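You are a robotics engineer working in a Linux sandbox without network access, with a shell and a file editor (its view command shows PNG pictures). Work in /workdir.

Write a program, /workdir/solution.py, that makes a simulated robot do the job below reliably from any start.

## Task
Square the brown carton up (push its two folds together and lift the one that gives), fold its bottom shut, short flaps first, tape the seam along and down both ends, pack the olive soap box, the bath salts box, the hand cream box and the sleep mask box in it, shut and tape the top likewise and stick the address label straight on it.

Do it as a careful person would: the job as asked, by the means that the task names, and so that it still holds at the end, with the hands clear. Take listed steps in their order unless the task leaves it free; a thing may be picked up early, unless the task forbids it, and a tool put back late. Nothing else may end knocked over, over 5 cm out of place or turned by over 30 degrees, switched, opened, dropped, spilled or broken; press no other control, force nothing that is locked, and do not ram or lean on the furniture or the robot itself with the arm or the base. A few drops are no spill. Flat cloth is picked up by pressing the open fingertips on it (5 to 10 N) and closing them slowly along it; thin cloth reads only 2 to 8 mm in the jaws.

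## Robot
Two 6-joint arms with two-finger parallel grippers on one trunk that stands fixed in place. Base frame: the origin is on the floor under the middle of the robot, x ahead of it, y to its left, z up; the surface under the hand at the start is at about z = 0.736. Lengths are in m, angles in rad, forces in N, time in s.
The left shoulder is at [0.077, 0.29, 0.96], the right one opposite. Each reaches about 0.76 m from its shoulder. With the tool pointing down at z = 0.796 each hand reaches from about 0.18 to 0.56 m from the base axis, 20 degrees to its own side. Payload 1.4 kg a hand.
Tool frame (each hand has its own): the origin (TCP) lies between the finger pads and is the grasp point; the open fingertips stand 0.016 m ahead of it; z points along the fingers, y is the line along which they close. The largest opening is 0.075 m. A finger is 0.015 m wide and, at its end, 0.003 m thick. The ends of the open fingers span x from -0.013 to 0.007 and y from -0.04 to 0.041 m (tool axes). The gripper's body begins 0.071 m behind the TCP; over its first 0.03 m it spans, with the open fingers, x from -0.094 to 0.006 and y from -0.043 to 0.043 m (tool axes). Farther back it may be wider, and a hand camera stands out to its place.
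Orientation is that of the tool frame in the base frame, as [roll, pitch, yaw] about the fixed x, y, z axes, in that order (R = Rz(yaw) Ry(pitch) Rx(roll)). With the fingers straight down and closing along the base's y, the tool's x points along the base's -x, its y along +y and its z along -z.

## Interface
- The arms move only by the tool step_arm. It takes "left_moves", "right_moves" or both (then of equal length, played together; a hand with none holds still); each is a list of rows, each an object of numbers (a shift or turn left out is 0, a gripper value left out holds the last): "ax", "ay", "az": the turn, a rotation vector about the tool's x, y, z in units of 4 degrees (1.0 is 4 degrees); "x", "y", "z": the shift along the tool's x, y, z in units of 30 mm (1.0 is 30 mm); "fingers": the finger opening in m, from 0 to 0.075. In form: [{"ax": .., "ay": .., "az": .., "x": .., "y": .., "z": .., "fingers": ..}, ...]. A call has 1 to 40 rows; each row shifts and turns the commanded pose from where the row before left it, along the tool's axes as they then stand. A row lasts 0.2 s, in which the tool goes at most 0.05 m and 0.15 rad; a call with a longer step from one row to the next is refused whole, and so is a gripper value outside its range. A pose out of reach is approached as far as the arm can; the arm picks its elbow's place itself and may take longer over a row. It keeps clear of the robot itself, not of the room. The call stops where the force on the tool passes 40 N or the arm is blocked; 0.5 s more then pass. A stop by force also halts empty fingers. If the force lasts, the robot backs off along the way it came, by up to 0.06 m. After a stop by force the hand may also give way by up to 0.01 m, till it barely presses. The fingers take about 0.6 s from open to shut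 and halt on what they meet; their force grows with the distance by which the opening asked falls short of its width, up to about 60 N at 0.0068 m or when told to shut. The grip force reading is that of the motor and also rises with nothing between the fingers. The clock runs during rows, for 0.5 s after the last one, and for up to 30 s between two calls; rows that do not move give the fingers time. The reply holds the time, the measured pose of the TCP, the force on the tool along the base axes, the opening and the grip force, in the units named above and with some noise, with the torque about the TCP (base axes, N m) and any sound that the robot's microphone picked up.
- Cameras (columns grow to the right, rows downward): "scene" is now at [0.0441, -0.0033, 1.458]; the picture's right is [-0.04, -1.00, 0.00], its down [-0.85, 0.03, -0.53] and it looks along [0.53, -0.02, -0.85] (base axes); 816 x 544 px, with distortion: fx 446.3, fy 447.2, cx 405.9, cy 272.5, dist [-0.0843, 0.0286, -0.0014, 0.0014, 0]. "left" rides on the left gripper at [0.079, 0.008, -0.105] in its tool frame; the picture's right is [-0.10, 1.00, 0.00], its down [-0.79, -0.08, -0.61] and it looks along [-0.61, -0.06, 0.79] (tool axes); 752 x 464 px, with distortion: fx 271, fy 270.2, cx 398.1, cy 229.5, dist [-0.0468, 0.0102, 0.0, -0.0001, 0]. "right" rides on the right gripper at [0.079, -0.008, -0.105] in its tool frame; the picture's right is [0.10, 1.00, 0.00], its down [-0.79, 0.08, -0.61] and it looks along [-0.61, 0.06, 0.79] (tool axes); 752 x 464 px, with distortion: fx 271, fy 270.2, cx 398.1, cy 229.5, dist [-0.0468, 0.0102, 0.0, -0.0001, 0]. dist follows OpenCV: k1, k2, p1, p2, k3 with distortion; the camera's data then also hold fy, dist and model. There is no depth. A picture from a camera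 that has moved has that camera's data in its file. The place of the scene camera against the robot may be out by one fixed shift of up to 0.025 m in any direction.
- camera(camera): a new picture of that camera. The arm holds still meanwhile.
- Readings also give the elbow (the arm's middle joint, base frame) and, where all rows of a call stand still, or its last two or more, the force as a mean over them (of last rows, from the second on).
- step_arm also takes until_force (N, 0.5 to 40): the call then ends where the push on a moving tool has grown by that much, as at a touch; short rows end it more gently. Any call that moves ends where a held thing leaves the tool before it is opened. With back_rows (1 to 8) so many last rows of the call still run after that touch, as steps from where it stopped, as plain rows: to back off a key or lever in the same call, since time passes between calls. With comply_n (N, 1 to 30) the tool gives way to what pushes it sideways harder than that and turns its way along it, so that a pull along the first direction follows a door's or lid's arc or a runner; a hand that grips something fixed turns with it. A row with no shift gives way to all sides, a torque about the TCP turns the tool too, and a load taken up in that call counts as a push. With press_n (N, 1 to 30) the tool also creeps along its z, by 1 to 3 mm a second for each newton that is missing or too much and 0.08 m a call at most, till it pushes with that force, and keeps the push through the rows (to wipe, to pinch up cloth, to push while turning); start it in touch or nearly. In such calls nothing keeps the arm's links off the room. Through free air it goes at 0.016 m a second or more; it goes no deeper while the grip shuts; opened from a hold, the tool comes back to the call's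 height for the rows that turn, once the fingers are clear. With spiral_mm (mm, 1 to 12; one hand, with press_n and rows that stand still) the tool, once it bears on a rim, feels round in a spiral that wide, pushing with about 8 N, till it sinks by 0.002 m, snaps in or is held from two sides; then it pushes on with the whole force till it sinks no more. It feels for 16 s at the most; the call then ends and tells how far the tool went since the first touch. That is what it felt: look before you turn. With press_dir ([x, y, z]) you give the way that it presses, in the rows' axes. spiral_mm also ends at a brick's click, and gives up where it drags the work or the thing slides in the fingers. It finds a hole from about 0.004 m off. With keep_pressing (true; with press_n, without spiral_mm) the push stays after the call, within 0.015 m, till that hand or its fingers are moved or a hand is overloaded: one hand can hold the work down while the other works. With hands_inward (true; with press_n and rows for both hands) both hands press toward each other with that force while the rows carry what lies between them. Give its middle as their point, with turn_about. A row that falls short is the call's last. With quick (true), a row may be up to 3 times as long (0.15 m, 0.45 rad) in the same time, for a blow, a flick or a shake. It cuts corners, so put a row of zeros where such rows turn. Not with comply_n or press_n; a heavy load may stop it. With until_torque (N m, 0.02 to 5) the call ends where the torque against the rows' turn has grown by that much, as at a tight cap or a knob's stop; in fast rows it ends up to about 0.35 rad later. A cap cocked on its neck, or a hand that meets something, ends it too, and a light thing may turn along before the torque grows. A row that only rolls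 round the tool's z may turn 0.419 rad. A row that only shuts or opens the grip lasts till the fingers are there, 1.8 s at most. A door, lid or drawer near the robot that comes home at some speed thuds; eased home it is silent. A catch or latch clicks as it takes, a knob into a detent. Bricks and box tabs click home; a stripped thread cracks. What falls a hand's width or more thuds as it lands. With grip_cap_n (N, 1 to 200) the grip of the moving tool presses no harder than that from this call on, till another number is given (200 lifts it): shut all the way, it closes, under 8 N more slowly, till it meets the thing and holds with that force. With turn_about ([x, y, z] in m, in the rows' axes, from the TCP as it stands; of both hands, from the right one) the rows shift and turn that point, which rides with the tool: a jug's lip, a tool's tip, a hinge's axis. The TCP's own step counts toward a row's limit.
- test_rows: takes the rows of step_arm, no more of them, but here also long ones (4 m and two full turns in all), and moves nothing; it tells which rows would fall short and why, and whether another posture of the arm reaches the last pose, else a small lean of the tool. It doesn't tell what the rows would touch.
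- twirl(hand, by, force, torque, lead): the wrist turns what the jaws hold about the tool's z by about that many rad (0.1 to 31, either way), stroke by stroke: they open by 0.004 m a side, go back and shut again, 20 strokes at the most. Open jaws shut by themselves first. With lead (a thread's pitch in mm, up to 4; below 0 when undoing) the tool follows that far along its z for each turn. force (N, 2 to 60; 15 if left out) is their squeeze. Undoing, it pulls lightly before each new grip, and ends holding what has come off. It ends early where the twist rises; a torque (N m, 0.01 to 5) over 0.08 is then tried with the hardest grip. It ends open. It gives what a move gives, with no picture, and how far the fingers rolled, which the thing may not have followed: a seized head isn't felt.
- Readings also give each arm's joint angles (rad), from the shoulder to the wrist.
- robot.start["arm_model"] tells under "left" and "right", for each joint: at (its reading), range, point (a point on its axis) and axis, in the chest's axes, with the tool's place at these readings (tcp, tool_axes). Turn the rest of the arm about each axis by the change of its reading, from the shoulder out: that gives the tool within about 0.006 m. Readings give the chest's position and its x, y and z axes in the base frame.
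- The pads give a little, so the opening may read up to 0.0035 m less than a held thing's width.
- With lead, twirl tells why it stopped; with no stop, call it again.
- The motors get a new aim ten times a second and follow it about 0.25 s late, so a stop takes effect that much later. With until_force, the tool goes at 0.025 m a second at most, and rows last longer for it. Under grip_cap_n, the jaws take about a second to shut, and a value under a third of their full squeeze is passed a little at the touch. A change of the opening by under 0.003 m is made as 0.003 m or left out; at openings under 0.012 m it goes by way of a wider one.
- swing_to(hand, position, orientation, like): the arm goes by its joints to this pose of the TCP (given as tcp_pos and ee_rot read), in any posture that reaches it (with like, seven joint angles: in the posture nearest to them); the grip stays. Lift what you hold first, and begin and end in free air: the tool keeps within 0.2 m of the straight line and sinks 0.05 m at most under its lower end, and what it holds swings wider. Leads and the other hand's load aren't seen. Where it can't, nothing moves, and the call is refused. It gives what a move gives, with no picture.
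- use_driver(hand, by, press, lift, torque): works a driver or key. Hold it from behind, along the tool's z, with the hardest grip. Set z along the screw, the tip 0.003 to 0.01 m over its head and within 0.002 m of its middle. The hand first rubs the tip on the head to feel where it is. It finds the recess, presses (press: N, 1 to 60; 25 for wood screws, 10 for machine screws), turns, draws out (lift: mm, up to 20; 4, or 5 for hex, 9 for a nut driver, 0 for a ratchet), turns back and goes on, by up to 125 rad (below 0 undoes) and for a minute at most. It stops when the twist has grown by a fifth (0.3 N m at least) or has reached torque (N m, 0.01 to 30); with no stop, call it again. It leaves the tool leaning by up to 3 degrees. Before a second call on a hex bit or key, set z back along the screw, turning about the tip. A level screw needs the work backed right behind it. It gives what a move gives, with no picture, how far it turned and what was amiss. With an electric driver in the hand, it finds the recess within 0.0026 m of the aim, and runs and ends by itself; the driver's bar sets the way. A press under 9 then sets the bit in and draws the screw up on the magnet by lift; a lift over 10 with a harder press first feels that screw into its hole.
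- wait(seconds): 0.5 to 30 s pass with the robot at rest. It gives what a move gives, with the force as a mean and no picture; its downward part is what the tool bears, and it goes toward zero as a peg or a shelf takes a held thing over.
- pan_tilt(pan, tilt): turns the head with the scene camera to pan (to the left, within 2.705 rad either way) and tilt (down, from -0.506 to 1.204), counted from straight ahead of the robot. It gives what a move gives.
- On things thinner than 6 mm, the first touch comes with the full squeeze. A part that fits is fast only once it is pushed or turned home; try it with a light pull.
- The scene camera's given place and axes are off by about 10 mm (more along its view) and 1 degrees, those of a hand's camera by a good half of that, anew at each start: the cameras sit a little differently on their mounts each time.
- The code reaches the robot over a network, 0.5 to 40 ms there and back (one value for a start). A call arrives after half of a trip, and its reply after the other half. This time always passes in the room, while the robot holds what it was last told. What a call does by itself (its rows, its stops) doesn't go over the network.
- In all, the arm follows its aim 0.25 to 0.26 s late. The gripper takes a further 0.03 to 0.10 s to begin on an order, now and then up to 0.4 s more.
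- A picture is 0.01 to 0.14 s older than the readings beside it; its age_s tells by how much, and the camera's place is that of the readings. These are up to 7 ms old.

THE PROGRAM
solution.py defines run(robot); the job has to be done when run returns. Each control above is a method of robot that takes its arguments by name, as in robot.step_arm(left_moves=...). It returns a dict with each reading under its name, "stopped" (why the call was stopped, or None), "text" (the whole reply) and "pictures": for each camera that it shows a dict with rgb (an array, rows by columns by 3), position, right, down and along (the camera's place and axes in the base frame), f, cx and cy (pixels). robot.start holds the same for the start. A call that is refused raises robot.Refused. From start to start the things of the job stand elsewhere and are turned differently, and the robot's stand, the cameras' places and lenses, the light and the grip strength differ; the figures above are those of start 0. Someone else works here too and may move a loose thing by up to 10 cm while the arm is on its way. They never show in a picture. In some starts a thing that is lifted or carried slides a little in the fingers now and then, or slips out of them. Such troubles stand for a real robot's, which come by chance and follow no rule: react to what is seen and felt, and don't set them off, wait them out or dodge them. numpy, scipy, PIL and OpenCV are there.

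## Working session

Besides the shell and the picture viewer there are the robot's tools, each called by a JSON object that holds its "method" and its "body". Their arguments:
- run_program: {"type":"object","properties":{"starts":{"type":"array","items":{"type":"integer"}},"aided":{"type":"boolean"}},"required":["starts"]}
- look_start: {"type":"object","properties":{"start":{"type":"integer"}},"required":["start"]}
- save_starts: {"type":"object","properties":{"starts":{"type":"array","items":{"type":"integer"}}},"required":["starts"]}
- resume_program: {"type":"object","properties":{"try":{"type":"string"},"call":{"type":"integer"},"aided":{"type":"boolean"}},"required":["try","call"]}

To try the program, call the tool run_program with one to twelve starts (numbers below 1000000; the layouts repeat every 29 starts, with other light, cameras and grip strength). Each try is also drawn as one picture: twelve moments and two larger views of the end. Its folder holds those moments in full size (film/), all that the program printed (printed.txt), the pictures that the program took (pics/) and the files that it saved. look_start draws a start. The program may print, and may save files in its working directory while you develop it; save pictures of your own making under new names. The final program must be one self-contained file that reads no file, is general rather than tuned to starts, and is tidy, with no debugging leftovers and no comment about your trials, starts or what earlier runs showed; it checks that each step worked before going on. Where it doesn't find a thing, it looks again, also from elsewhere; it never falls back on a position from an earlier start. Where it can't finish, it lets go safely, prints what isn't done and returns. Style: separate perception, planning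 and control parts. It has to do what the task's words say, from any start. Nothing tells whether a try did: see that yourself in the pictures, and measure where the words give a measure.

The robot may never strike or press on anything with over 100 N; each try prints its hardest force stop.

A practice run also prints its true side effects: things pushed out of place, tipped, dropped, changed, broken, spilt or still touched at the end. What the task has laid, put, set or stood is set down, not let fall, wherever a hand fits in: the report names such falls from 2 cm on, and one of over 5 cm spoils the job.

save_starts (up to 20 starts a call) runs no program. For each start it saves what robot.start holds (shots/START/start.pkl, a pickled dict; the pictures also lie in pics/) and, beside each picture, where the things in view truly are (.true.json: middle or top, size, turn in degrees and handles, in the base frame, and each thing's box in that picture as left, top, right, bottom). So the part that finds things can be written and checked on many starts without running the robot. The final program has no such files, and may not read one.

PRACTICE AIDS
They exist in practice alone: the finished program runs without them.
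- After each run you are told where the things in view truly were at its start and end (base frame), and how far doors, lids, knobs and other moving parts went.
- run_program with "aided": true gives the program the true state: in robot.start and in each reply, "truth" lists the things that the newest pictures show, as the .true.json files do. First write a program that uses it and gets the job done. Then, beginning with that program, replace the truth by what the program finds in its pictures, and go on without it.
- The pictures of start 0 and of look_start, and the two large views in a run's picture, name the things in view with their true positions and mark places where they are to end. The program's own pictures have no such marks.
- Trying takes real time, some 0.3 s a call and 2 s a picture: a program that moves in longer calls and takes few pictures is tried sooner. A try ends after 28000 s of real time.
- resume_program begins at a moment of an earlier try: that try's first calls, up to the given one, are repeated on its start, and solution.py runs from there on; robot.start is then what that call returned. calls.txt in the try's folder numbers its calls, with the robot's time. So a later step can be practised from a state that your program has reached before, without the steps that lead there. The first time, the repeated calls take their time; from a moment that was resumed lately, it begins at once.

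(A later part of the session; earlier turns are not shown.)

```bash
cd /workdir && cat src/70_perform.py src/80_job.py
```

```text
# ======================================================================================
# Control: performing a planned manoeuvre
# ======================================================================================

def go(rig, table, boxes, hand, goal, fingers=None, margins=(0.025, 0.008)):
    """Bring an arm to some joint angles, round the things."""
    fingers = {} if fingers is None or abs(fingers - rig.width(hand)) < 0.002 else {hand: fingers}
    space, start = Space(rig, table, boxes, **fingers), rig.arm[hand].joints(rig.aim[hand])
    if fingers or np.abs(goal - start).max() > 0.001:
        way = next(filter(None, (space.route(hand, start, goal, margin) for margin in margins)), None)
        if way is None:
            raise Unfinished("the %s arm has no free way" % hand)
        rig.trim[hand] = np.zeros(6)
        rig.sweep(fingers, **{hand: way})


class Performance(Actor):
    """Plays a planned manoeuvre on the robot, and plans the rest anew after each look."""

    def __init__(self, rig, senses, plan):
        super().__init__(plan.chosen)
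        self.rig, self.senses, self.plan = rig, senses, plan

    def see(self, sense, expected, *details):
        self.plan.seen.append(getattr(self.senses, sense)(expected, *details))
        if self.plan.ease() < TIGHT:
            self.plan.improve()
        if self.plan.ease(with_following=False) < -ROOMY:
            raise Unfinished("the work has moved out of reach")
        return self.plan.seen[-1]

    def go(self, hand, pose, fingers=None):
        go(self.rig, self.plan.space.table, self.plan.space.things + self.work, hand, self.rig.arm[hand].joints(pose), fingers)

    def travel(self, fingers=None, **poses):
        """Bring the hands through free air to poses, one after the other."""
        for hand, pose in poses.items():
            self.go(hand, pose, fingers)
        self.rig.settle(*poses)

    def rest(self, *hands):
        for hand in hands:
            self.go(hand, WATCH[hand], 0.0)

    def move(self, step, fingers=None, hold=0, steer=(), settle=(), within=0.035, **ways):
        """Move in straight lines, by `step` a row. Then the hands in `steer` or `settle` make up for their lag."""
        self.rig.move(step, fingers, hold, **ways)
        for hand in ways:
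            if self.rig.width(hand) < self.rig.load[hand].least:
                raise Unfinished("the %s hand has lost its hold" % hand)
            if norm(self.rig.lag(hand)) > within:
                raise Unfinished("the %s hand has slipped or is caught" % hand)
        self.rig.settle(*settle)
        for hand in steer:
            self.rig.steer(hand)

    def withdraw(self, hand, way):
        """Move up along the part of a way that lies above the hand."""
        self.rig.move(0.015, **{hand: [pose for pose in way[:-1] if pose[0][2] > self.rig.pose(hand)[0][2]] + way[-1:]})

    def grip(self, **openings):
        self.rig.grip(**openings)

    def take(self, hand, thickness, load=Load(), most=200):
        """Shut a hand on something that thick."""
        self.rig.grip(most, **{hand: 0.0})
        least = max(0.4 * thickness, thickness - 0.012, EMPTY)
        if not least < self.rig.width(hand) < 1.2 * thickness + 0.005:
            self.release(hand, 0.025)
            raise Unfinished("the %s hand has missed its grip" % hand)
        self.rig.load[hand] = load._replace(source=self.rig.load[hand].source or self.rig.aim[hand][:2], least=max(least / 2, EMPTY))

    def bear(self, hand, load):
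        """Say what a shut hand holds."""
        self.rig.load[hand] = load._replace(source=load.source or self.rig.load[hand].source, least=self.rig.load[hand].least)

    def release(self, hand, by):
        self.rig.load[hand], self.rig.trim[hand] = Load(), self.rig.trim[hand] * (self.rig.load[hand].weight < 2)
        self.rig.grip(**{hand: self.rig.width(hand) + by})

    def recover(self, manoeuvre, hand, pose):
        plan = best_plan(Space(self.rig, self.plan.space.table, self.plan.space.things), [partial(manoeuvre, hand=hand, pose=pose, work=self.work)])
        with suppress(Unfinished):
            plan.manoeuvre(Performance(self.rig, self.senses, plan))

    def let_go(self):
        """After a trouble: put back what is carried, and lift the hands off the work. Only the label stays in the fingers."""
        rig = self.rig
        with suppress(Unfinished):
            rig.relax()
        for hand, load in sorted(rig.load.items(), key=lambda item: item[1].weight):
            if load.weight:
                self.recover(put_back, hand, load.source)
            with suppress(Unfinished):
                if rig.width(hand) > BOARD / 3:
                    self.release(hand, 0.025)
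            if apart(rig.aim[hand], WATCH[hand])[0] > 0.05:
                self.recover(back_off, hand, rig.aim[hand])


# ======================================================================================
# The job
# ======================================================================================

ASIDE = {"left": (vec(0.18, 0.52, 1.0), tool(55, 10)), "right": (vec(0.17, -0.55, 1.0), tool(-60, 10))}
ROUGH_TABLE_HEIGHT = 0.736
ATTEMPTS = 8
SQUEEZES = ((0.0027, 0.002, (22, 27)), (0.0033, 0.001, (22, 28)), (0.002, 0.003, (22, 28, 33)))    # how deep each hand pushes, and how hard


class Bench:
    """What is known of the things on the table, and looking for them."""

    righted = False

    def __init__(self, rig, senses):
        self.rig, self.senses = rig, senses
        self.table = self.carton = self.gun = self.label = self.label_hold = None
        self.goods, self.packed = {}, {}

    def things(self, *but):
        if self.carton is None:
            return []
        named = {name: [box] for name, box in self.goods.items()}
        named["carton"] = [self.carton.bounds()]
        named["gun"] = within_frame(self.gun, GUN_BOXES)
        named["label"] = within_frame(self.label, [FEEDER]) + [(self.label, LABEL_HALF)]
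        return [box for name, boxes in named.items() if name not in but for box in boxes]

    def space(self, *but):
        return Space(self.rig, self.table, self.things(*but))

    def rest(self):
        for hand in HANDS:
            go(self.rig, self.table, self.things("carton") + self.carton.panels(), hand, self.rig.arm[hand].joints(WATCH[hand]), 0.0)

    def tour(self, hand, *stops):
        """Views by a hand's camera from some lists of joint angles."""
        views = []
        for pending in stops:
            while pending:
                goal = pending.pop(int(np.abs(pending - self.rig.joints(hand)).sum(1).argmin()))
                with suppress(Unfinished):
                    go(self.rig, self.table, self.things(), hand, goal, margins=[0.05])
                    views.append(self.rig.look(hand))
        go(self.rig, self.table, self.things(), hand, self.rig.arm[hand].joints(ASIDE[hand]), margins=(0.05, 0.03))
        return views

    def survey(self):
        """Look at the table with all cameras, calibrate the robot on the flat carton, and find the things."""
        rig, senses = self.rig, self.senses
        for hand in HANDS:
            rig.anchor(hand)
        rig.sweep(dict.fromkeys(HANDS, OPEN), **{hand: [rig.arm[hand].joints(ASIDE[hand])] for hand in HANDS})
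        rig.turn_head(-0.2, 1.0)
        first = [Picture(rig.look(), plan_grid(0.01, ROUGH_TABLE_HEIGHT)[25:55, 50:130].reshape(-1, 3))]
        self.table = senses.table = Table(first[0], ROUGH_TABLE_HEIGHT)
        flat = found(find_flat_carton(first[0], self.table), "flat carton")
        self.table.carve(first, [(flat, FLAT_HALF + 0.008)])
        goods = [point for name in GOODS for point in spot_goods(name, first, self.table)[:1]]
        beside = {"left": np.median(goods or [flat[0] + 0.35 * Y], 0), "right": (find_gun(first, self.table) or shifted(flat, -0.3 * Y))[0]}
        views = [first[0].view]
        for hand in HANDS:
            space = Space(rig, self.table, [])
            views += self.tour(hand, space.viewpoints(hand, flat[0], 8), space.viewpoints(hand, beside[hand], 3, (0.3, 0.4)))
        views.append(rig.look())
        flat = senses.calibrate(views, flat)
        self.table = senses.table = Table(senses.picture(views[-1]), flat[0][2])
        pictures = [senses.picture(view) for view in views]
        senses.usual = {camera: np.median([picture.base for picture in pictures if picture.view.name == camera], 0) for camera in CAMERAS}
        self.goods = {name: found(find_goods(name, pictures, self.table), name) for name in GOODS}
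        self.gun = found(find_gun(pictures, self.table), "tape gun")
        self.label = found(find_label(pictures, self.table), "label")
        self.carton = lying(flat, rad(2))
        self.table.carve(pictures, self.things("carton") + within_frame(self.gun, [GUN_ROOM])
                         + [(flat, FLAT_HALF), (self.label, LABEL_HALF + 0.03 * UP)])
        self.rest()

    def find(self, name, finder, places):
        """What finder(pictures) gives; if that is nothing, the hands' cameras look at some places from elsewhere."""
        self.rest()
        pictures = self.senses.pictures()
        thing = finder(pictures)
        for hand in HANDS:
            if thing is None:
                views = self.tour(hand, *(self.space().viewpoints(hand, point, 2, (0.28, 0.42), 0.05) for point in places))
                pictures += map(self.senses.picture, views + [self.rig.look()])
                thing = finder(pictures)
                self.rest()
        return found(thing, name)

    def find_carton(self, expected):
        self.carton, guesses = expected, [expected] + ways_to_rest(expected, self.table.height, self.righted)
        self.carton = self.find("carton", lambda pictures: find_carton(self.senses.sights(pictures), guesses, doubts_at_rest), [expected.pose[0]])

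    def find_gun(self, expected):
        self.gun = expected
        self.gun = self.find("tape gun", partial(find_gun, table=self.table), [expected[0]])

    def find_box(self, name, expected):
        """Find one of the goods that is not yet packed, on the table or in the carton; if it has moved, from close by."""
        self.goods[name] = known = expected, self.goods[name][1]
        places = [expected[0], self.carton.pose[0]]

        def finder(pictures):
            close = len(pictures) > len(CAMERAS)
            box = find_goods(name, pictures, self.table, known, tumbled=close)
            self.goods[name] = box or known
            places[0] = self.goods[name][0][0]
            return box if close or box and apart(box[0], expected)[0] < 0.012 else None

        self.goods[name] = box = self.find(name, finder, places)
        if self.carton.shut(LOWER) and (np.abs(local(self.carton.pose, box[0][0])) < (LONG / 2, SHORT / 2, 1.0)).all():
            self.packed[name] = within_frame(invert(self.carton.pose), [self.goods.pop(name)])[0]

    def find_all(self):
        """Find the things anew: any of them may have been moved."""
        self.find_carton(self.carton)
        self.find_gun(self.gun)
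        for name, (pose, _) in list(self.goods.items()):
            self.find_box(name, pose)
        if not self.label_hold or fit_label(self.senses.pictures(), self.label):
            self.label, self.label_hold = self.find("label", partial(find_label, table=self.table), [self.label[0]]), None


def merit(plan, wanted):
    """0 for a plan with the room wanted, and less by what it lacks; what is to follow may have a little less."""
    return min(plan.ease(with_following=False) - wanted, 0) + min(plan.ease() - wanted + TIGHT, 0)


def both_ways(box):
    return [((box[0][0], box[0][1] @ rot_z(half)), box[1]) for half in (0, np.pi)]


class Job(Bench):
    """The steps of the job. Each goes on from how the things are, and raises Unfinished unless it sees that it is done."""

    attempt, hints = 0, ()

    # ---- Planning and making room

    def wanted_room(self):
        return TIGHT * (0.6 + self.attempt % 2)

    def plan(self, handled, *manoeuvres, attempts=2):
        return best_plan(self.space(*handled), manoeuvres, attempts, self.wanted_room(), self.hints)

    def perform(self, plan):
        if plan.ease(with_following=False) < -TIGHT * (1 + self.attempt / 2):
            raise Unfinished("the arms have no room for it")
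        do, self.hints = Performance(self.rig, self.senses, plan), plan.hints()
        try:
            return plan.manoeuvre(do)
        except Unfinished:
            do.let_go()
            raise

    def arrange(self, handled, *groups):
        """A plan from the first of some groups of manoeuvres that has room enough, for which the goods and the gun are moved if need be."""
        loose, options = tuple(name for name in ("gun", *self.goods) if name not in handled), []
        for manoeuvres, ignored in itertools.product(filter(None, groups), dict.fromkeys([(), tuple(self.goods), loose])):
            plan = self.plan([*handled, *ignored], *manoeuvres, attempts=3 + self.attempt)
            options.append((merit(plan, self.wanted_room()) - TIGHT / 3 * len(options), plan, ignored))
            if max(option[0] for option in options) >= -TIGHT / 3 * len(options):
                break
        _, plan, ignored = max(options, key=lambda option: option[0])

        def ease_with(boxes):
            return plan.within(Space(self.rig, self.table, plan.space.things + boxes)).ease() - min(plan.ease(), TIGHT)

        for name in ignored:
            if ease_with(within_frame(self.gun, GUN_BOXES) if name == "gun" else [self.goods[name]]) < -0.001:
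                (self.lay_gun_ready if name == "gun" else partial(self.lay_box_aside, name))(
                    lambda boxes: ease_with([(pose, half + 0.01) for pose, half in boxes]) > -0.001)
        return plan.within(self.space(*handled))

    def work_on_carton(self, manoeuvre, *handled, most_shifts=1):
        """Perform a manoeuvre on the carton, after shifting that to a better place if need be."""
        for shifts_left in range(most_shifts, -1, -1):
            direct = partial(manoeuvre, carton=self.carton)
            plan = self.arrange(["carton", *handled], [direct], shifts_left and shifts(self.carton, manoeuvre))
            if plan.manoeuvre is direct:
                return self.perform(plan)
            self.find_carton(self.perform(plan))

    def work_on_gun(self, *manoeuvres):
        """Perform one of some manoeuvres on the gun, after bringing that to a better place if need be."""
        manoeuvres = [partial(manoeuvre, yaw=yaw) for yaw in (0, 180) for manoeuvre in manoeuvres]

        def plan(*ways):
            return self.plan(["gun"], *(partial(way, gun=self.gun) for way in ways), attempts=2 + self.attempt)

        for shifts_left in (2, 1, 0):
            best = direct = plan(*manoeuvres)
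            for shifting in ([partial(shift_gun, yaw=yaw, following=one) for yaw in (0, 180) for one in (manoeuvres[0], manoeuvres[-1])],
                             [partial(draw_gun, yaw=yaw) for yaw in (0, 180)]):
                if shifts_left and best.ease() < -TIGHT / 2:
                    best = max(best, plan(*shifting), key=Plan.ease)
            self.find_gun(self.perform(best))
            if best is direct:
                return

    def move_gun(self, *goals):
        self.work_on_gun(*(partial(move_gun, goal=goal) for goal in goals))

    def ease_of_taking(self, gun):
        return Plan(self.space("gun", "carton"), lambda do: take_gun(do, gun, taping_grip(do))).ease()

    def lay_gun_ready(self, harmless=lambda boxes: True):
        """Lay the gun out of the way and, if it can be, so that it can be taken for taping."""
        def places(wish):
            return self.space("gun").free_places(wish, (0.06, 0.06, 0.3), GUN_BALLS, GUN_FEET, 0.012)

        ready = (gun for gun in places((vec(0.46, -0.58, self.gun[0][2]), rot_z(rad(40))))
                 if all(self.ease_of_taking(swung(gun, gun[0], yaw * UP)) > TIGHT for yaw in (-0.08, 0.08)))
        goals = (gun for gun in itertools.chain(ready, places(self.gun)) if harmless(within_frame(gun, GUN_BOXES)))
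        self.move_gun(*itertools.islice(goals, 5))

    def neighbours(self, name):
        return [box for other, box in self.goods.items() if other != name]

    def lay_box(self, name, wish, suits):
        """Lay one of the goods near a point, in a place for which suits(box) holds."""
        def takings():
            return [dict(hand=hand, name=name, box=box) for box in both_ways(self.goods[name]) for hand in self.hands_for(box[0][0])]

        def moving():
            return self.plan(["carton", *self.goods], *(partial(move_box, **taking, goal=goal, around=self.carton.panels() + self.neighbours(name))
                                                        for pair in goals for taking in takings() for goal, _ in pair), attempts=1)

        (middle, _), half = self.goods[name]
        places = (pose for spread, margin in (((0.08, 0.08, 2.0), 0.02), ((0.08, 0.2, 2.0), 0.012), ((0.1, 0.5, 2.0), 0.01)) for pose in
                  self.space(name).free_places((vec(*wish, middle[2]), np.eye(3)), spread, filling(half, 0.012), CORNERS[::2] * half, margin))
        goals = list(itertools.islice((both_ways((pose, half)) for pose in places if any(map(suits, both_ways((pose, half))))), 4))
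        plan = moving()
        if plan.ease() < 0:
            drawing = self.plan([name], *(partial(draw_box, **taking) for taking in takings()), attempts=3)
            if drawing.ease() > plan.ease():
                self.find_box(name, self.perform(drawing))
                plan = moving()
        self.find_box(name, self.perform(plan))

    def lay_box_aside(self, name, harmless):
        """Lay one of the goods out of the way, where it can easily be taken."""
        space, around = self.space("carton", *self.goods), self.carton.panels() + self.neighbours(name)
        self.lay_box(name, (0.36, 0.25), lambda box: any(
            Plan(space, lambda do: pick_box(do, hand, name, box, box_grip(do, box[1], -30, -10, 20), around)).ease() > 0
            for hand in self.hands_for(box[0][0])) and harmless([box]))

    def hands_for(self, point):
        """The hands that reach a point on the table with ease, or else the nearer one."""
        distances = {hand: norm((point - self.rig.arm[hand].shoulder)[:2]) for hand in HANDS}
        return [hand for hand in HANDS if distances[hand] < max(0.52, min(distances.values()) + 0.03)]

    # ---- The steps

    def square_up(self):
        if not self.carton.stands() and self.carton.angle < rad(17):
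            *depths, forces = SQUEEZES[self.attempt % len(SQUEEZES)]
            self.find_carton(self.work_on_carton(partial(open_up, depths=dict(zip(HANDS, depths)), forces=forces)))
            if self.carton.angle < rad(17):
                raise Unfinished("it has stayed flat")
        if not self.carton.stands():
            self.find_carton(self.work_on_carton(stand_up))
        if not self.carton.stands():
            raise Unfinished("it does not stand")

    def fold(self):
        """Fold the upper flaps so far that they can be pressed shut."""
        def folded(walls, degrees):
            return self.carton.flaps[UPPER, list(walls)].min() > rad(degrees) and abs(self.carton.angle - SQUARE) < rad(8)

        tallest = max((2 * half[2] for _, half in self.packed.values()), default=0.0)
        deepest = min(90 + deg(np.arcsin(min((2 * SHORT_HINGE - BOARD - tallest) / FLAP, 1.0))), DEEPEST)
        for manoeuvre, walls, degrees in ((partial(tuck, deepest=deepest), [LEFT], 50), (partial(fold, deepest=deepest), range(4), 26), (crease, SIDES, 36)):
            if not folded(walls, degrees):
                self.find_carton(self.work_on_carton(manoeuvre))
            if not folded(walls, degrees):
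                raise Unfinished("the flaps have sprung back")

    def taped(self):
        shares = tape_shares(self.senses.pictures(), self.carton) if self.carton.shut(UPPER) else []
        return min((share - least for share, least in zip(shares, (0.45, 0.7, 0.7)) if share is not None), default=-1.0) >= 0

    def seal(self):
        if self.taped():
            return
        if self.ease_of_taking(self.gun) < TIGHT / 2:
            self.lay_gun_ready()
        self.fold()
        self.find_carton(self.work_on_carton(partial(tape, gun=self.gun), "gun"))
        if not self.taped():
            raise Unfinished("the tape does not hold all the way")

    def turn_over(self):
        height, halves = self.table.height, [self.goods[name][1] for name in GOODS]
        if self.carton.stands() and self.carton.shut(UPPER):
            self.find_carton(self.work_on_carton(partial(lay_down, height=height)))
        if not self.carton.stands():
            self.righted = True
            self.find_carton(self.perform(self.plan(["carton"], *(
                partial(set_upright, carton=self.carton, height=height, following=partial(try_packing, halves=halves, hand=hand))
                for hand in HANDS), attempts=1)))
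        if not (self.carton.stands() and self.carton.shut(LOWER)):
            raise Unfinished("it does not stand on its bottom")

    def pack(self, name):
        """Pack one of the goods; first the carton or the box is moved, if no hand can both take it and put it in."""
        def packing(hand, box):
            return partial(pack, carton=self.carton, hand=hand, name=name, box=box, packed=packed, loose=self.neighbours(name))

        packed, handled = list(self.packed.values()), ["carton", *self.goods]
        for moves_left in (2, 1, 0) * (name in self.goods):
            box = self.goods[name]
            trials = [partial(try_packing, halves=[box[1]], hand=hand, packed=packed) for hand in HANDS]
            trial = self.plan(["carton"], *(partial(one, carton=self.carton) for one in trials))
            taker, enough, self.hints = trial.manoeuvre.keywords["hand"], min(trial.ease(), TIGHT) - 0.002, trial.chosen
            plan = self.plan(handled, *(packing(hand, one) for hand in self.hands_for(box[0][0]) for one in both_ways(box)), attempts=1)
            if plan.ease() > max(enough, 0) or not moves_left:
                self.packed[name] = self.perform(plan)
                del self.goods[name]
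                return self.find_carton(self.carton)
            if trial.ease() > 0 or moves_left == 1:
                space = self.space(*handled)
                self.lay_box(name, (0.38, 0.2 if taker == "left" else -0.02), lambda box: taker in self.hands_for(box[0][0])
                             and Plan(space, packing(taker, box), trial.chosen).ease() > enough)
            else:
                self.find_carton(self.perform(self.plan(["carton"], *(shift for one in trials for shift in shifts(self.carton, one)))))

    def stick_label(self):
        if not self.label_hold:
            self.label_hold = self.work_on_carton(partial(take_label, label=self.label), "label")
        if self.rig.load["left"].source:
            hold = self.work_on_carton(partial(show_label, hold=self.label_hold), most_shifts=0)
            self.work_on_carton(partial(lay_label, hold=hold), most_shifts=0)
        self.find_carton(self.carton)
        goal = compose(self.carton.pose, LABEL_SPOT)
        label = self.find("label on the carton", partial(fit_label, guess=goal, spread=(0.015, 0.015, 0.0005, 0.1)), [goal[0]])
        self.work_on_carton(partial(smooth_label, label=label), most_shifts=0)
        self.rest()
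        if apart(label, goal)[1] > rad(8):
            print("The label is not straight.")

    def return_gun(self):
        self.move_gun(self.senses.gun_home)
        near(self.gun, self.senses.gun_home, "tape gun")

    def steps(self):
        return [("finding the things", self.survey), ("squaring the carton up", self.square_up),
                ("shutting and taping the bottom", self.seal), ("turning the carton over", self.turn_over),
                *(("packing the " + name, partial(self.pack, name)) for name in GOODS),
                ("shutting and taping the top", self.seal), ("sticking the label on", self.stick_label),
                ("putting the tape gun back", self.return_gun)]

    def carry_out(self, name, step):
        """Try a step until it is done; gives whether it is."""
        for self.attempt in range(ATTEMPTS):
            try:
                if self.attempt and self.carton:
                    self.find_all()
                    if self.gun[1][2, 2] < 0:
                        self.work_on_gun(right_gun)
                step()
                return True
            except Unfinished as trouble:
                print("Trouble with %s: %s." % (name, trouble))
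        return False


def run(robot):
    rig = Rig(robot)
    job = Job(rig, Senses(rig))
    undone = list(itertools.dropwhile(lambda step: job.carry_out(*step), job.steps()))
    if len(undone) > 1 and job.senses.gun_home and job.carry_out(*undone[-1]):
        undone.pop()
    print("Not done: %s." % ", ".join(name for name, _ in undone) if undone else "All done.")
```

```bash
cd /workdir && cat src/50_plan.py src/55_rehearse.py
```

```text
# ======================================================================================
# Planning: what is in the way, and ways round it
# ======================================================================================

TRUNK = [((vec(*middle), np.eye(3)), vec(*half)) for middle, half in (
    ((-0.1, 0.0, 0.6), (0.249, 0.512, 0.287)), ((-0.03, 0.0, 1.2), (0.072, 0.052, 0.3)), ((0.0, 0.0, 1.45), (0.112, 0.102, 0.102)))]
GUARD = 0.018       # the robot keeps its commanded poses this far from its trunk and from each other


def box_gaps(boxes, centres):
    """The distance of each point from each box, below 0 inside; boxes by points."""
    middles, axes, halves = boxes
    beyond = np.abs((centres[None] - middles[:, None]) @ axes) - halves[:, None]
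    return norm(np.maximum(beyond, 0), axis=2) + np.minimum(beyond.max(2), 0)


def filling(halves, radius):
    """Balls (x, y, z, radius) that fill a box round the origin."""
    axes = [np.linspace(-half, half, 1 + int(np.ceil(half / max(0.8 * radius, 0.01)))) for half in np.maximum(np.subtract(halves, radius), 0)]
    return np.array(list(itertools.product(*axes, [radius])))


def arms_apart(*postures):
    """By how much the two arms are farther apart than they must be."""
    return min((cdist(a[0], b[0]) - b[1] - a[1][:, None]).min() - least for a, b, least in zip(*postures, (0.008, GUARD)))


class Space:
    """The room that the arms have: between the table, the robot itself and the things, given as boxes."""

    def __init__(self, rig, table, boxes, **widths):
        self.arm, self.load, self.table, self.things, self.boxes = rig.arm, dict(rig.load), table, boxes, stacked(TRUNK + boxes)
        self.columns = stacked(TRUNK + [(pose, half + (np.abs(pose[1][2]) > 0.7)) for pose, half in boxes])
        self.widths = {hand: max(widths.get(hand, 0.0), rig.width(hand)) for hand in HANDS}
        self.poses = {hand: rig.aim[hand][:2] for hand in HANDS}
        self.trunk, self.resting = stacked(TRUNK), {hand: self.posture(hand, rig.joints(hand)) for hand in HANDS}

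    def posture(self, hand, q, width=None, load=None, push=np.zeros(3)):
        """An arm's balls, where they truly are and where the robot is told to have them."""
        arm, width, load = self.arm[hand], self.widths[hand] if width is None else width, load or self.load[hand]
        told = arm.to_reading(q) + (arm.strain(q, load, push) if push.any() else 0)
        return arm.balls(q, width, load), NOMINAL[hand].balls(told, width)

    def clearance(self, centres, radii, sideways=False):
        """The least distance of some balls to the things and the trunk."""
        return (np.minimum(self.table.clearance(centres), box_gaps(self.columns if sideways else self.boxes, centres).min(0)) - radii).min()

    def guard_room(self, hand, centres, radii):
        """How much farther than the robot demands an arm is from the trunk, and its hand from its own upper arm."""
        shoulder = NOMINAL[hand].shoulder
        own = (cdist(centres[:-14], np.vstack([centres[-5:], shoulder, shoulder - 0.05 * UP])).min(1) - radii[:-14]).min() - 0.04
        return min(own, (box_gaps(self.trunk, centres) - radii).min()) - GUARD

    def gaps(self, hand, q):
        """The least distances of an arm to each of the things, and of what it carries to the table's edge."""
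        (centres, radii), told = posture = self.posture(hand, q)
        return np.append((box_gaps(self.boxes, centres) - radii).min(1), [
            (self.table.clearance(centres) - radii).min(), (centres[:, 2] - radii).min() - self.table.height, self.guard_room(hand, *told),
            arms_apart(posture, self.resting[OTHER[hand]]), self.table.inset(centres[:1 + len(self.load[hand].balls)]).mean() if self.load[hand].weight else 1])

    def route(self, hand, start, goal, margin=0.02):
        """Joint angles to pass on the way from start to goal: over the things, else along two random trees; or None."""
        arm, gaps = self.arm[hand], partial(self.gaps, hand)
        ends = [(q, np.minimum(margin, gaps(q)) - 0.002) for q in (start, goal)]

        def reach(a, b):
            """How far it is free from a toward b, as a fraction."""
            count = 1 + int(np.abs((b - a) * (1, 1, 1, 0.6, 0.5, 0.4)).max() / 0.035)
            for k in range(1, count + 1):
                q = a + (b - a) * k / count
                if (gaps(q) < np.minimum(*(least + 0.03 * norm(q - end) for end, least in ends)).clip(max=margin)).any():
                    return (k - 1) / count
            return 1.0

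        for lifts in sorted(itertools.product((0.0, 0.06, 0.13, 0.2), repeat=2), key=sum):
            raised = [above(arm.forward(q), lift) for q, lift in zip((start, goal), lifts) if lift]
            way = [start, *map(arm.joints, raised), goal]
            if all(arm.slack(pose) > 0.02 for pose in raised) and all(reach(a, b) == 1 for a, b in zip(way, way[1:])):
                return way[1:]
        rng, trees = np.random.default_rng(0), [[[start]], [[goal]]]
        low, high = JOINT_MIN + arm.offset + 0.03, JOINT_MAX + arm.offset - 0.03
        low[2] = 0.45
        for attempt in range(600):
            target = np.clip(rng.normal(start + (goal - start) * rng.random(), 0.25 + attempt / 300), low, high)
            for tree in trees[::1 - 2 * (attempt % 2)]:
                branch = min(tree, key=lambda branch: norm(branch[-1] - target))
                part = reach(branch[-1], target)
                if part == 0:
                    break
                target = branch[-1] + (target - branch[-1]) * part
                tree.append(branch + [target])
            if part == 1:
                stops = trees[0][-1] + trees[1][-1][-2::-1]
                stops = [a + (b - a) * t for a, b in zip(stops, stops[1:]) for t in (0, 1 / 3, 2 / 3)] + [goal]
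                way = [0]
                while way[-1] < len(stops) - 1:
                    way.append(next((k for k in range(len(stops) - 1, way[-1] + 1, -1)
                                     if reach(stops[way[-1]], stops[k]) == 1), way[-1] + 1))
                return [stops[k] for k in way[1:]]
        return None

    def viewpoints(self, hand, target, count, distances=(0.28, 0.48), margin=0.06):
        """Joint angles, as unlike each other as can be, at which a hand's camera sees a point beside its own fingers."""
        rng, good = np.random.default_rng(1), []
        eye, along, down = vec(0.079, 0.008 * SIDE[hand], -0.105), vec(-0.61, -0.06 * SIDE[hand], 0.79), vec(-0.79, 0.0, -0.61)
        for tried in range(12000):
            R = tool(rng.uniform(-130, 130), rng.uniform(-10, 60), rng.uniform(-70, 70))
            sight = R @ unit(along + rng.uniform(-0.5, -0.2) * down + rng.uniform(-0.4, 0.4) * Y)
            pose = holding(target - rng.uniform(*distances) * max(1, 0.75 + tried / 16000) * sight, R, eye)
            if sight[2] < -0.5 and self.arm[hand].slack(pose) > 0.12 and self.gaps(hand, self.arm[hand].joints(pose)).min() > margin:
                good.append(self.arm[hand].joints(pose))
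            if len(good) > count * max(15 - tried / 400, 4):
                break
        chosen = good[:1]
        while len(chosen) < min(count, len(good)):
            chosen.append(good[cdist(good, chosen).min(1).argmax()])
        return chosen

    def free_places(self, wish, spread, balls, feet, margin):
        """Level poses on the table, the nearest to a wish first, in which a thing's balls are clear of the others."""
        for z in sorted(np.random.default_rng(2).normal(0, 1, (1500, 3)), key=norm):
            pose = wish[0] + (*(z[:2] * spread[:2]), 0.0), rot_z(z[2] * spread[2]) @ wish[1]
            if self.table.inset(place(pose, feet)).min() > 0.012 and self.clearance(place(pose, balls[:, :3]), balls[:, 3], True) > margin:
                yield pose


# ======================================================================================
# Planning: rehearsing a manoeuvre to find its free choices
# ======================================================================================
# A manoeuvre is a function of an actor, `do`. It is played many times on a Rehearsal, which only notes how much room
# the arms have, and then once on a Performance, which moves the robot.

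WATCH = {"left": (vec(0.42, 0.21, 1.22), tool(-52, 66, 72)), "right": (vec(0.34, -0.51, 1.05), tool(30, 64, 204))}
ROOMY, TIGHT, HOPELESS = 0.012, 0.004, -0.035     # the room that is aimed at, that which will do, and that which is given up


class Actor:
    """What a manoeuvre tells about its circumstances, and the choices that were made for it."""

    def __init__(self, chosen):
        self.chosen, self.asked, self.stage, self.work = chosen, Counter(), 0, []

    def key(self, bounds):
        self.asked[bounds, self.stage] += 1
        return bounds + (self.asked[bounds, self.stage], self.stage)

    def choose(self, low, usual, high):
        """A number that the planner may pick."""
        return self.chosen.get(self.key((low, usual, high)), usual)

    def among(self, boxes):
        """Name the boxes of the work: the fingertips and loads may touch them, and the hands come close."""
        self.work = list(boxes)

    def ahead(self, manoeuvre, *arguments):
        """Name a manoeuvre that is to follow, and must be left room."""

    def mind(self, *eases):
        """Name further distances that must be kept above 0."""

    def fit_in(self, pose, balls, feet=()):
        """Name a pose of the work in which its balls must be clear of the things and its feet on the table."""


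class Rehearsal(Actor):
    """Plays a manoeuvre in the mind. `seen` holds what its first looks showed; what came before them is done with."""

    def __init__(self, space, chosen, seen, memory):
        super().__init__(chosen)
        self.space, self.seen, self.memory = space, list(seen), memory
        self.free, self.eases, self.own_count = [], [], None
        self.poses, self.widths, self.loads = dict(space.poses), dict(space.widths), dict(space.load)
        self.among([])

    def key(self, bounds):
        key = super().key(bounds)
        self.free += [key] * (not self.seen)
        return key

    def among(self, boxes):
        self.work = stacked(list(boxes) or TRUNK)
        self.work_key = hash(b"".join(part.tobytes() for part in self.work))

    def see(self, sense, expected, *details):
        return self.seen.pop(0) if self.seen else expected

    def ahead(self, manoeuvre, *arguments):
        self.own_count, self.stage = self.own_count or len(self.eases), self.stage + 1
        self.rest(*HANDS)
        manoeuvre(self, *arguments)

    def room(self, hand, pose):
        """The room of an arm at a pose in several respects, and its posture there."""
        width, load, push = self.widths[hand], self.loads[hand], push_of(pose)
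        key = hand, width, self.work_key, hash(b"".join(part.tobytes() for part in (*pose, load.balls)))
        if key not in self.memory:
            arm, held = self.space.arm[hand], len(load.balls)
            q = arm.joints(pose)
            (centres, radii), told = posture = self.space.posture(hand, q, width, load, push)
            margins = arm.margins(pose, arm.strain(q, load, push) if push.any() else 0.0)
            allowed = np.full(len(radii), ROOMY - TIGHT)
            allowed[:held + 2 * len(FINGER_BALLS)] = [ROOMY] * held + 2 * [1.0 if z > -0.02 else ROOMY for z in FINGER_BALLS[:, 2]]
            gaps = (self.space.clearance(centres, radii), self.space.guard_room(hand, *told),
                    (centres[:, 2] - radii + allowed).min() - self.space.table.height, (box_gaps(self.work, centres) - radii + allowed).min())
            self.memory[key] = np.append(0.1 * margins, gaps), posture
        return self.memory[key]

    def reach(self, poses, parts=1):
        """Note the least room on the way to some poses, tried at so many points."""
        eases = []
        for part in range(0 if self.seen else parts, 0, -1):
            now = {hand: pose if part == parts else blend(self.poses[hand], pose, part / parts) for hand, pose in poses.items()}
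            rooms = {hand: self.room(hand, pose) for hand, pose in {**self.poses, **now}.items()}
            eases.append(np.concatenate([rooms[hand][0] for hand in poses] + [[arms_apart(rooms["left"][1], rooms["right"][1])]]))
        self.eases += [np.min(eases, 0)] if eases else []
        self.poses.update(poses)

    def mind(self, *eases):
        self.eases += [] if self.seen else [vec(*eases)]

    def fit_in(self, pose, balls, feet=()):
        pose = above(pose, self.space.table.height + 0.02 - pose[0][2]) if len(feet) else pose
        self.mind(self.space.clearance(place(pose, balls[:, :3]), balls[:, 3], sideways=len(feet) > 0),
                  *self.space.table.inset(place(pose, np.reshape(feet, (-1, 3)))))

    def travel(self, fingers=None, **poses):
        for hand, pose in poses.items():
            self.widths[hand] = self.widths[hand] if fingers is None else fingers
            self.reach({hand: pose})

    def rest(self, *hands):
        for hand in hands:
            self.poses[hand], self.widths[hand] = WATCH[hand], 0.0

    def move(self, step, fingers=None, hold=0, steer=(), settle=(), within=0.0, **ways):
        self.widths.update(fingers or {})
        ways = {hand: way if isinstance(way, list) else [way] for hand, way in ways.items()}
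        for leg in range(max(map(len, ways.values()))):
            poses = {hand: way[min(leg, len(way) - 1)] for hand, way in ways.items()}
            self.reach(poses, 1 + int(max(norm(pose[0] - self.poses[hand][0]) for hand, pose in poses.items()) / 0.055))

    def grip(self, **openings):
        self.move(0.0, openings, **{hand: self.poses[hand] for hand in openings})

    def take(self, hand, thickness, load=Load(), most=200):
        self.widths[hand], self.loads[hand] = thickness, load

    def bear(self, hand, load):
        self.loads[hand] = load

    def withdraw(self, hand, way):
        self.move(0.0, **{hand: way})

    def release(self, hand, by):
        self.loads[hand] = Load()
        self.grip(**{hand: min(self.widths[hand] + by, OPEN)})


class Plan:
    """A manoeuvre with the choices that give it the most room."""

    def __init__(self, space, manoeuvre, chosen=()):
        self.space, self.manoeuvre, self.chosen, self.seen, self.memory = space, manoeuvre, dict(chosen), [], {}

    def within(self, space):
        """The same plan among other things."""
        return Plan(space, self.manoeuvre, self.chosen)

    def hints(self):
        """The choices as the manoeuvre that follows asks for them."""
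        return {**self.chosen, **{(*key[:-1], key[-1] - 1): value for key, value in self.chosen.items() if key[-1]}}

    def rehearse(self, chosen=()):
        rehearsal = Rehearsal(self.space, {**self.chosen, **dict(chosen)}, self.seen, self.memory)
        self.manoeuvre(rehearsal)
        return rehearsal

    def ease(self, with_following=True):
        """The least room in what is left to do; below 0 it fails."""
        rehearsal = self.rehearse()
        return min((eases.min() for eases in rehearsal.eases[:None if with_following else rehearsal.own_count]), default=ROOMY)

    def improve(self, attempt=0, rounds=25):
        """Improve the choices that are still open: from those so far; in later attempts after a leap in one, or in all at random."""
        keys = self.rehearse().free
        if not keys:
            return
        low, usual, high = np.array(keys)[:, :3].T

        def shortfalls(z):
            x = low + (z - 1) * (high - low)
            rehearsal = self.rehearse(zip(keys, x))
            eases, own = np.concatenate(rehearsal.eases), sum(map(len, rehearsal.eases[:rehearsal.own_count]))
            lacks = (np.maximum(ROOMY - eases, 0) + 4 * np.maximum(TIGHT - eases, 0)) / ROOMY
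            return np.r_[lacks[:own], 3 * np.arcsinh(lacks[own:] / 3), (x - usual) / (high - low)]

        now = 1 + np.clip((vec(*(self.chosen.get(key, key[1]) for key in keys)) - low) / (high - low), 0.01, 0.99)
        start, before = np.clip(now + np.random.default_rng(attempt).normal(0, 0.25 * min(attempt, 1), len(keys)), 1.01, 1.99), shortfalls(now)
        if attempt % 2:
            leaps = [np.where(one, end, now) for one in np.eye(len(keys)) for end in (1.1, 1.9)]
            start = min(leaps, key=lambda z: shortfalls(z) ** 2 @ np.where(before > 1, 1, 0.05))
        fit = least_squares(shortfalls, start, bounds=(1, 2), diff_step=0.003, ftol=0.01, xtol=0.001, max_nfev=rounds)
        if 2 * fit.cost < before @ before:
            self.chosen.update(zip(keys, low + (fit.x - 1) * (high - low)))
        self.memory.clear()


def best_plan(space, manoeuvres, attempts=1, wanted=TIGHT, hints=()):
    """The plan for one of some manoeuvres that has room enough, else for that with the most. Hints are earlier choices."""
    plans = [max((Plan(space, manoeuvre, chosen) for chosen in ({}, hints)), key=lambda plan: min(plan.ease(), wanted)) for manoeuvre in manoeuvres]
    if not plans:
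        raise Unfinished("there is no room for it")
    for attempt, plan in itertools.product(range(attempts), sorted(plans, key=lambda plan: -min(plan.ease(), -ROOMY))):
        if (HOPELESS if attempt else -np.inf) < plan.ease() < ROOMY:
            plan.improve(attempt)
        if plan.ease() > wanted:
            return plan
    return max(plans, key=Plan.ease)
```

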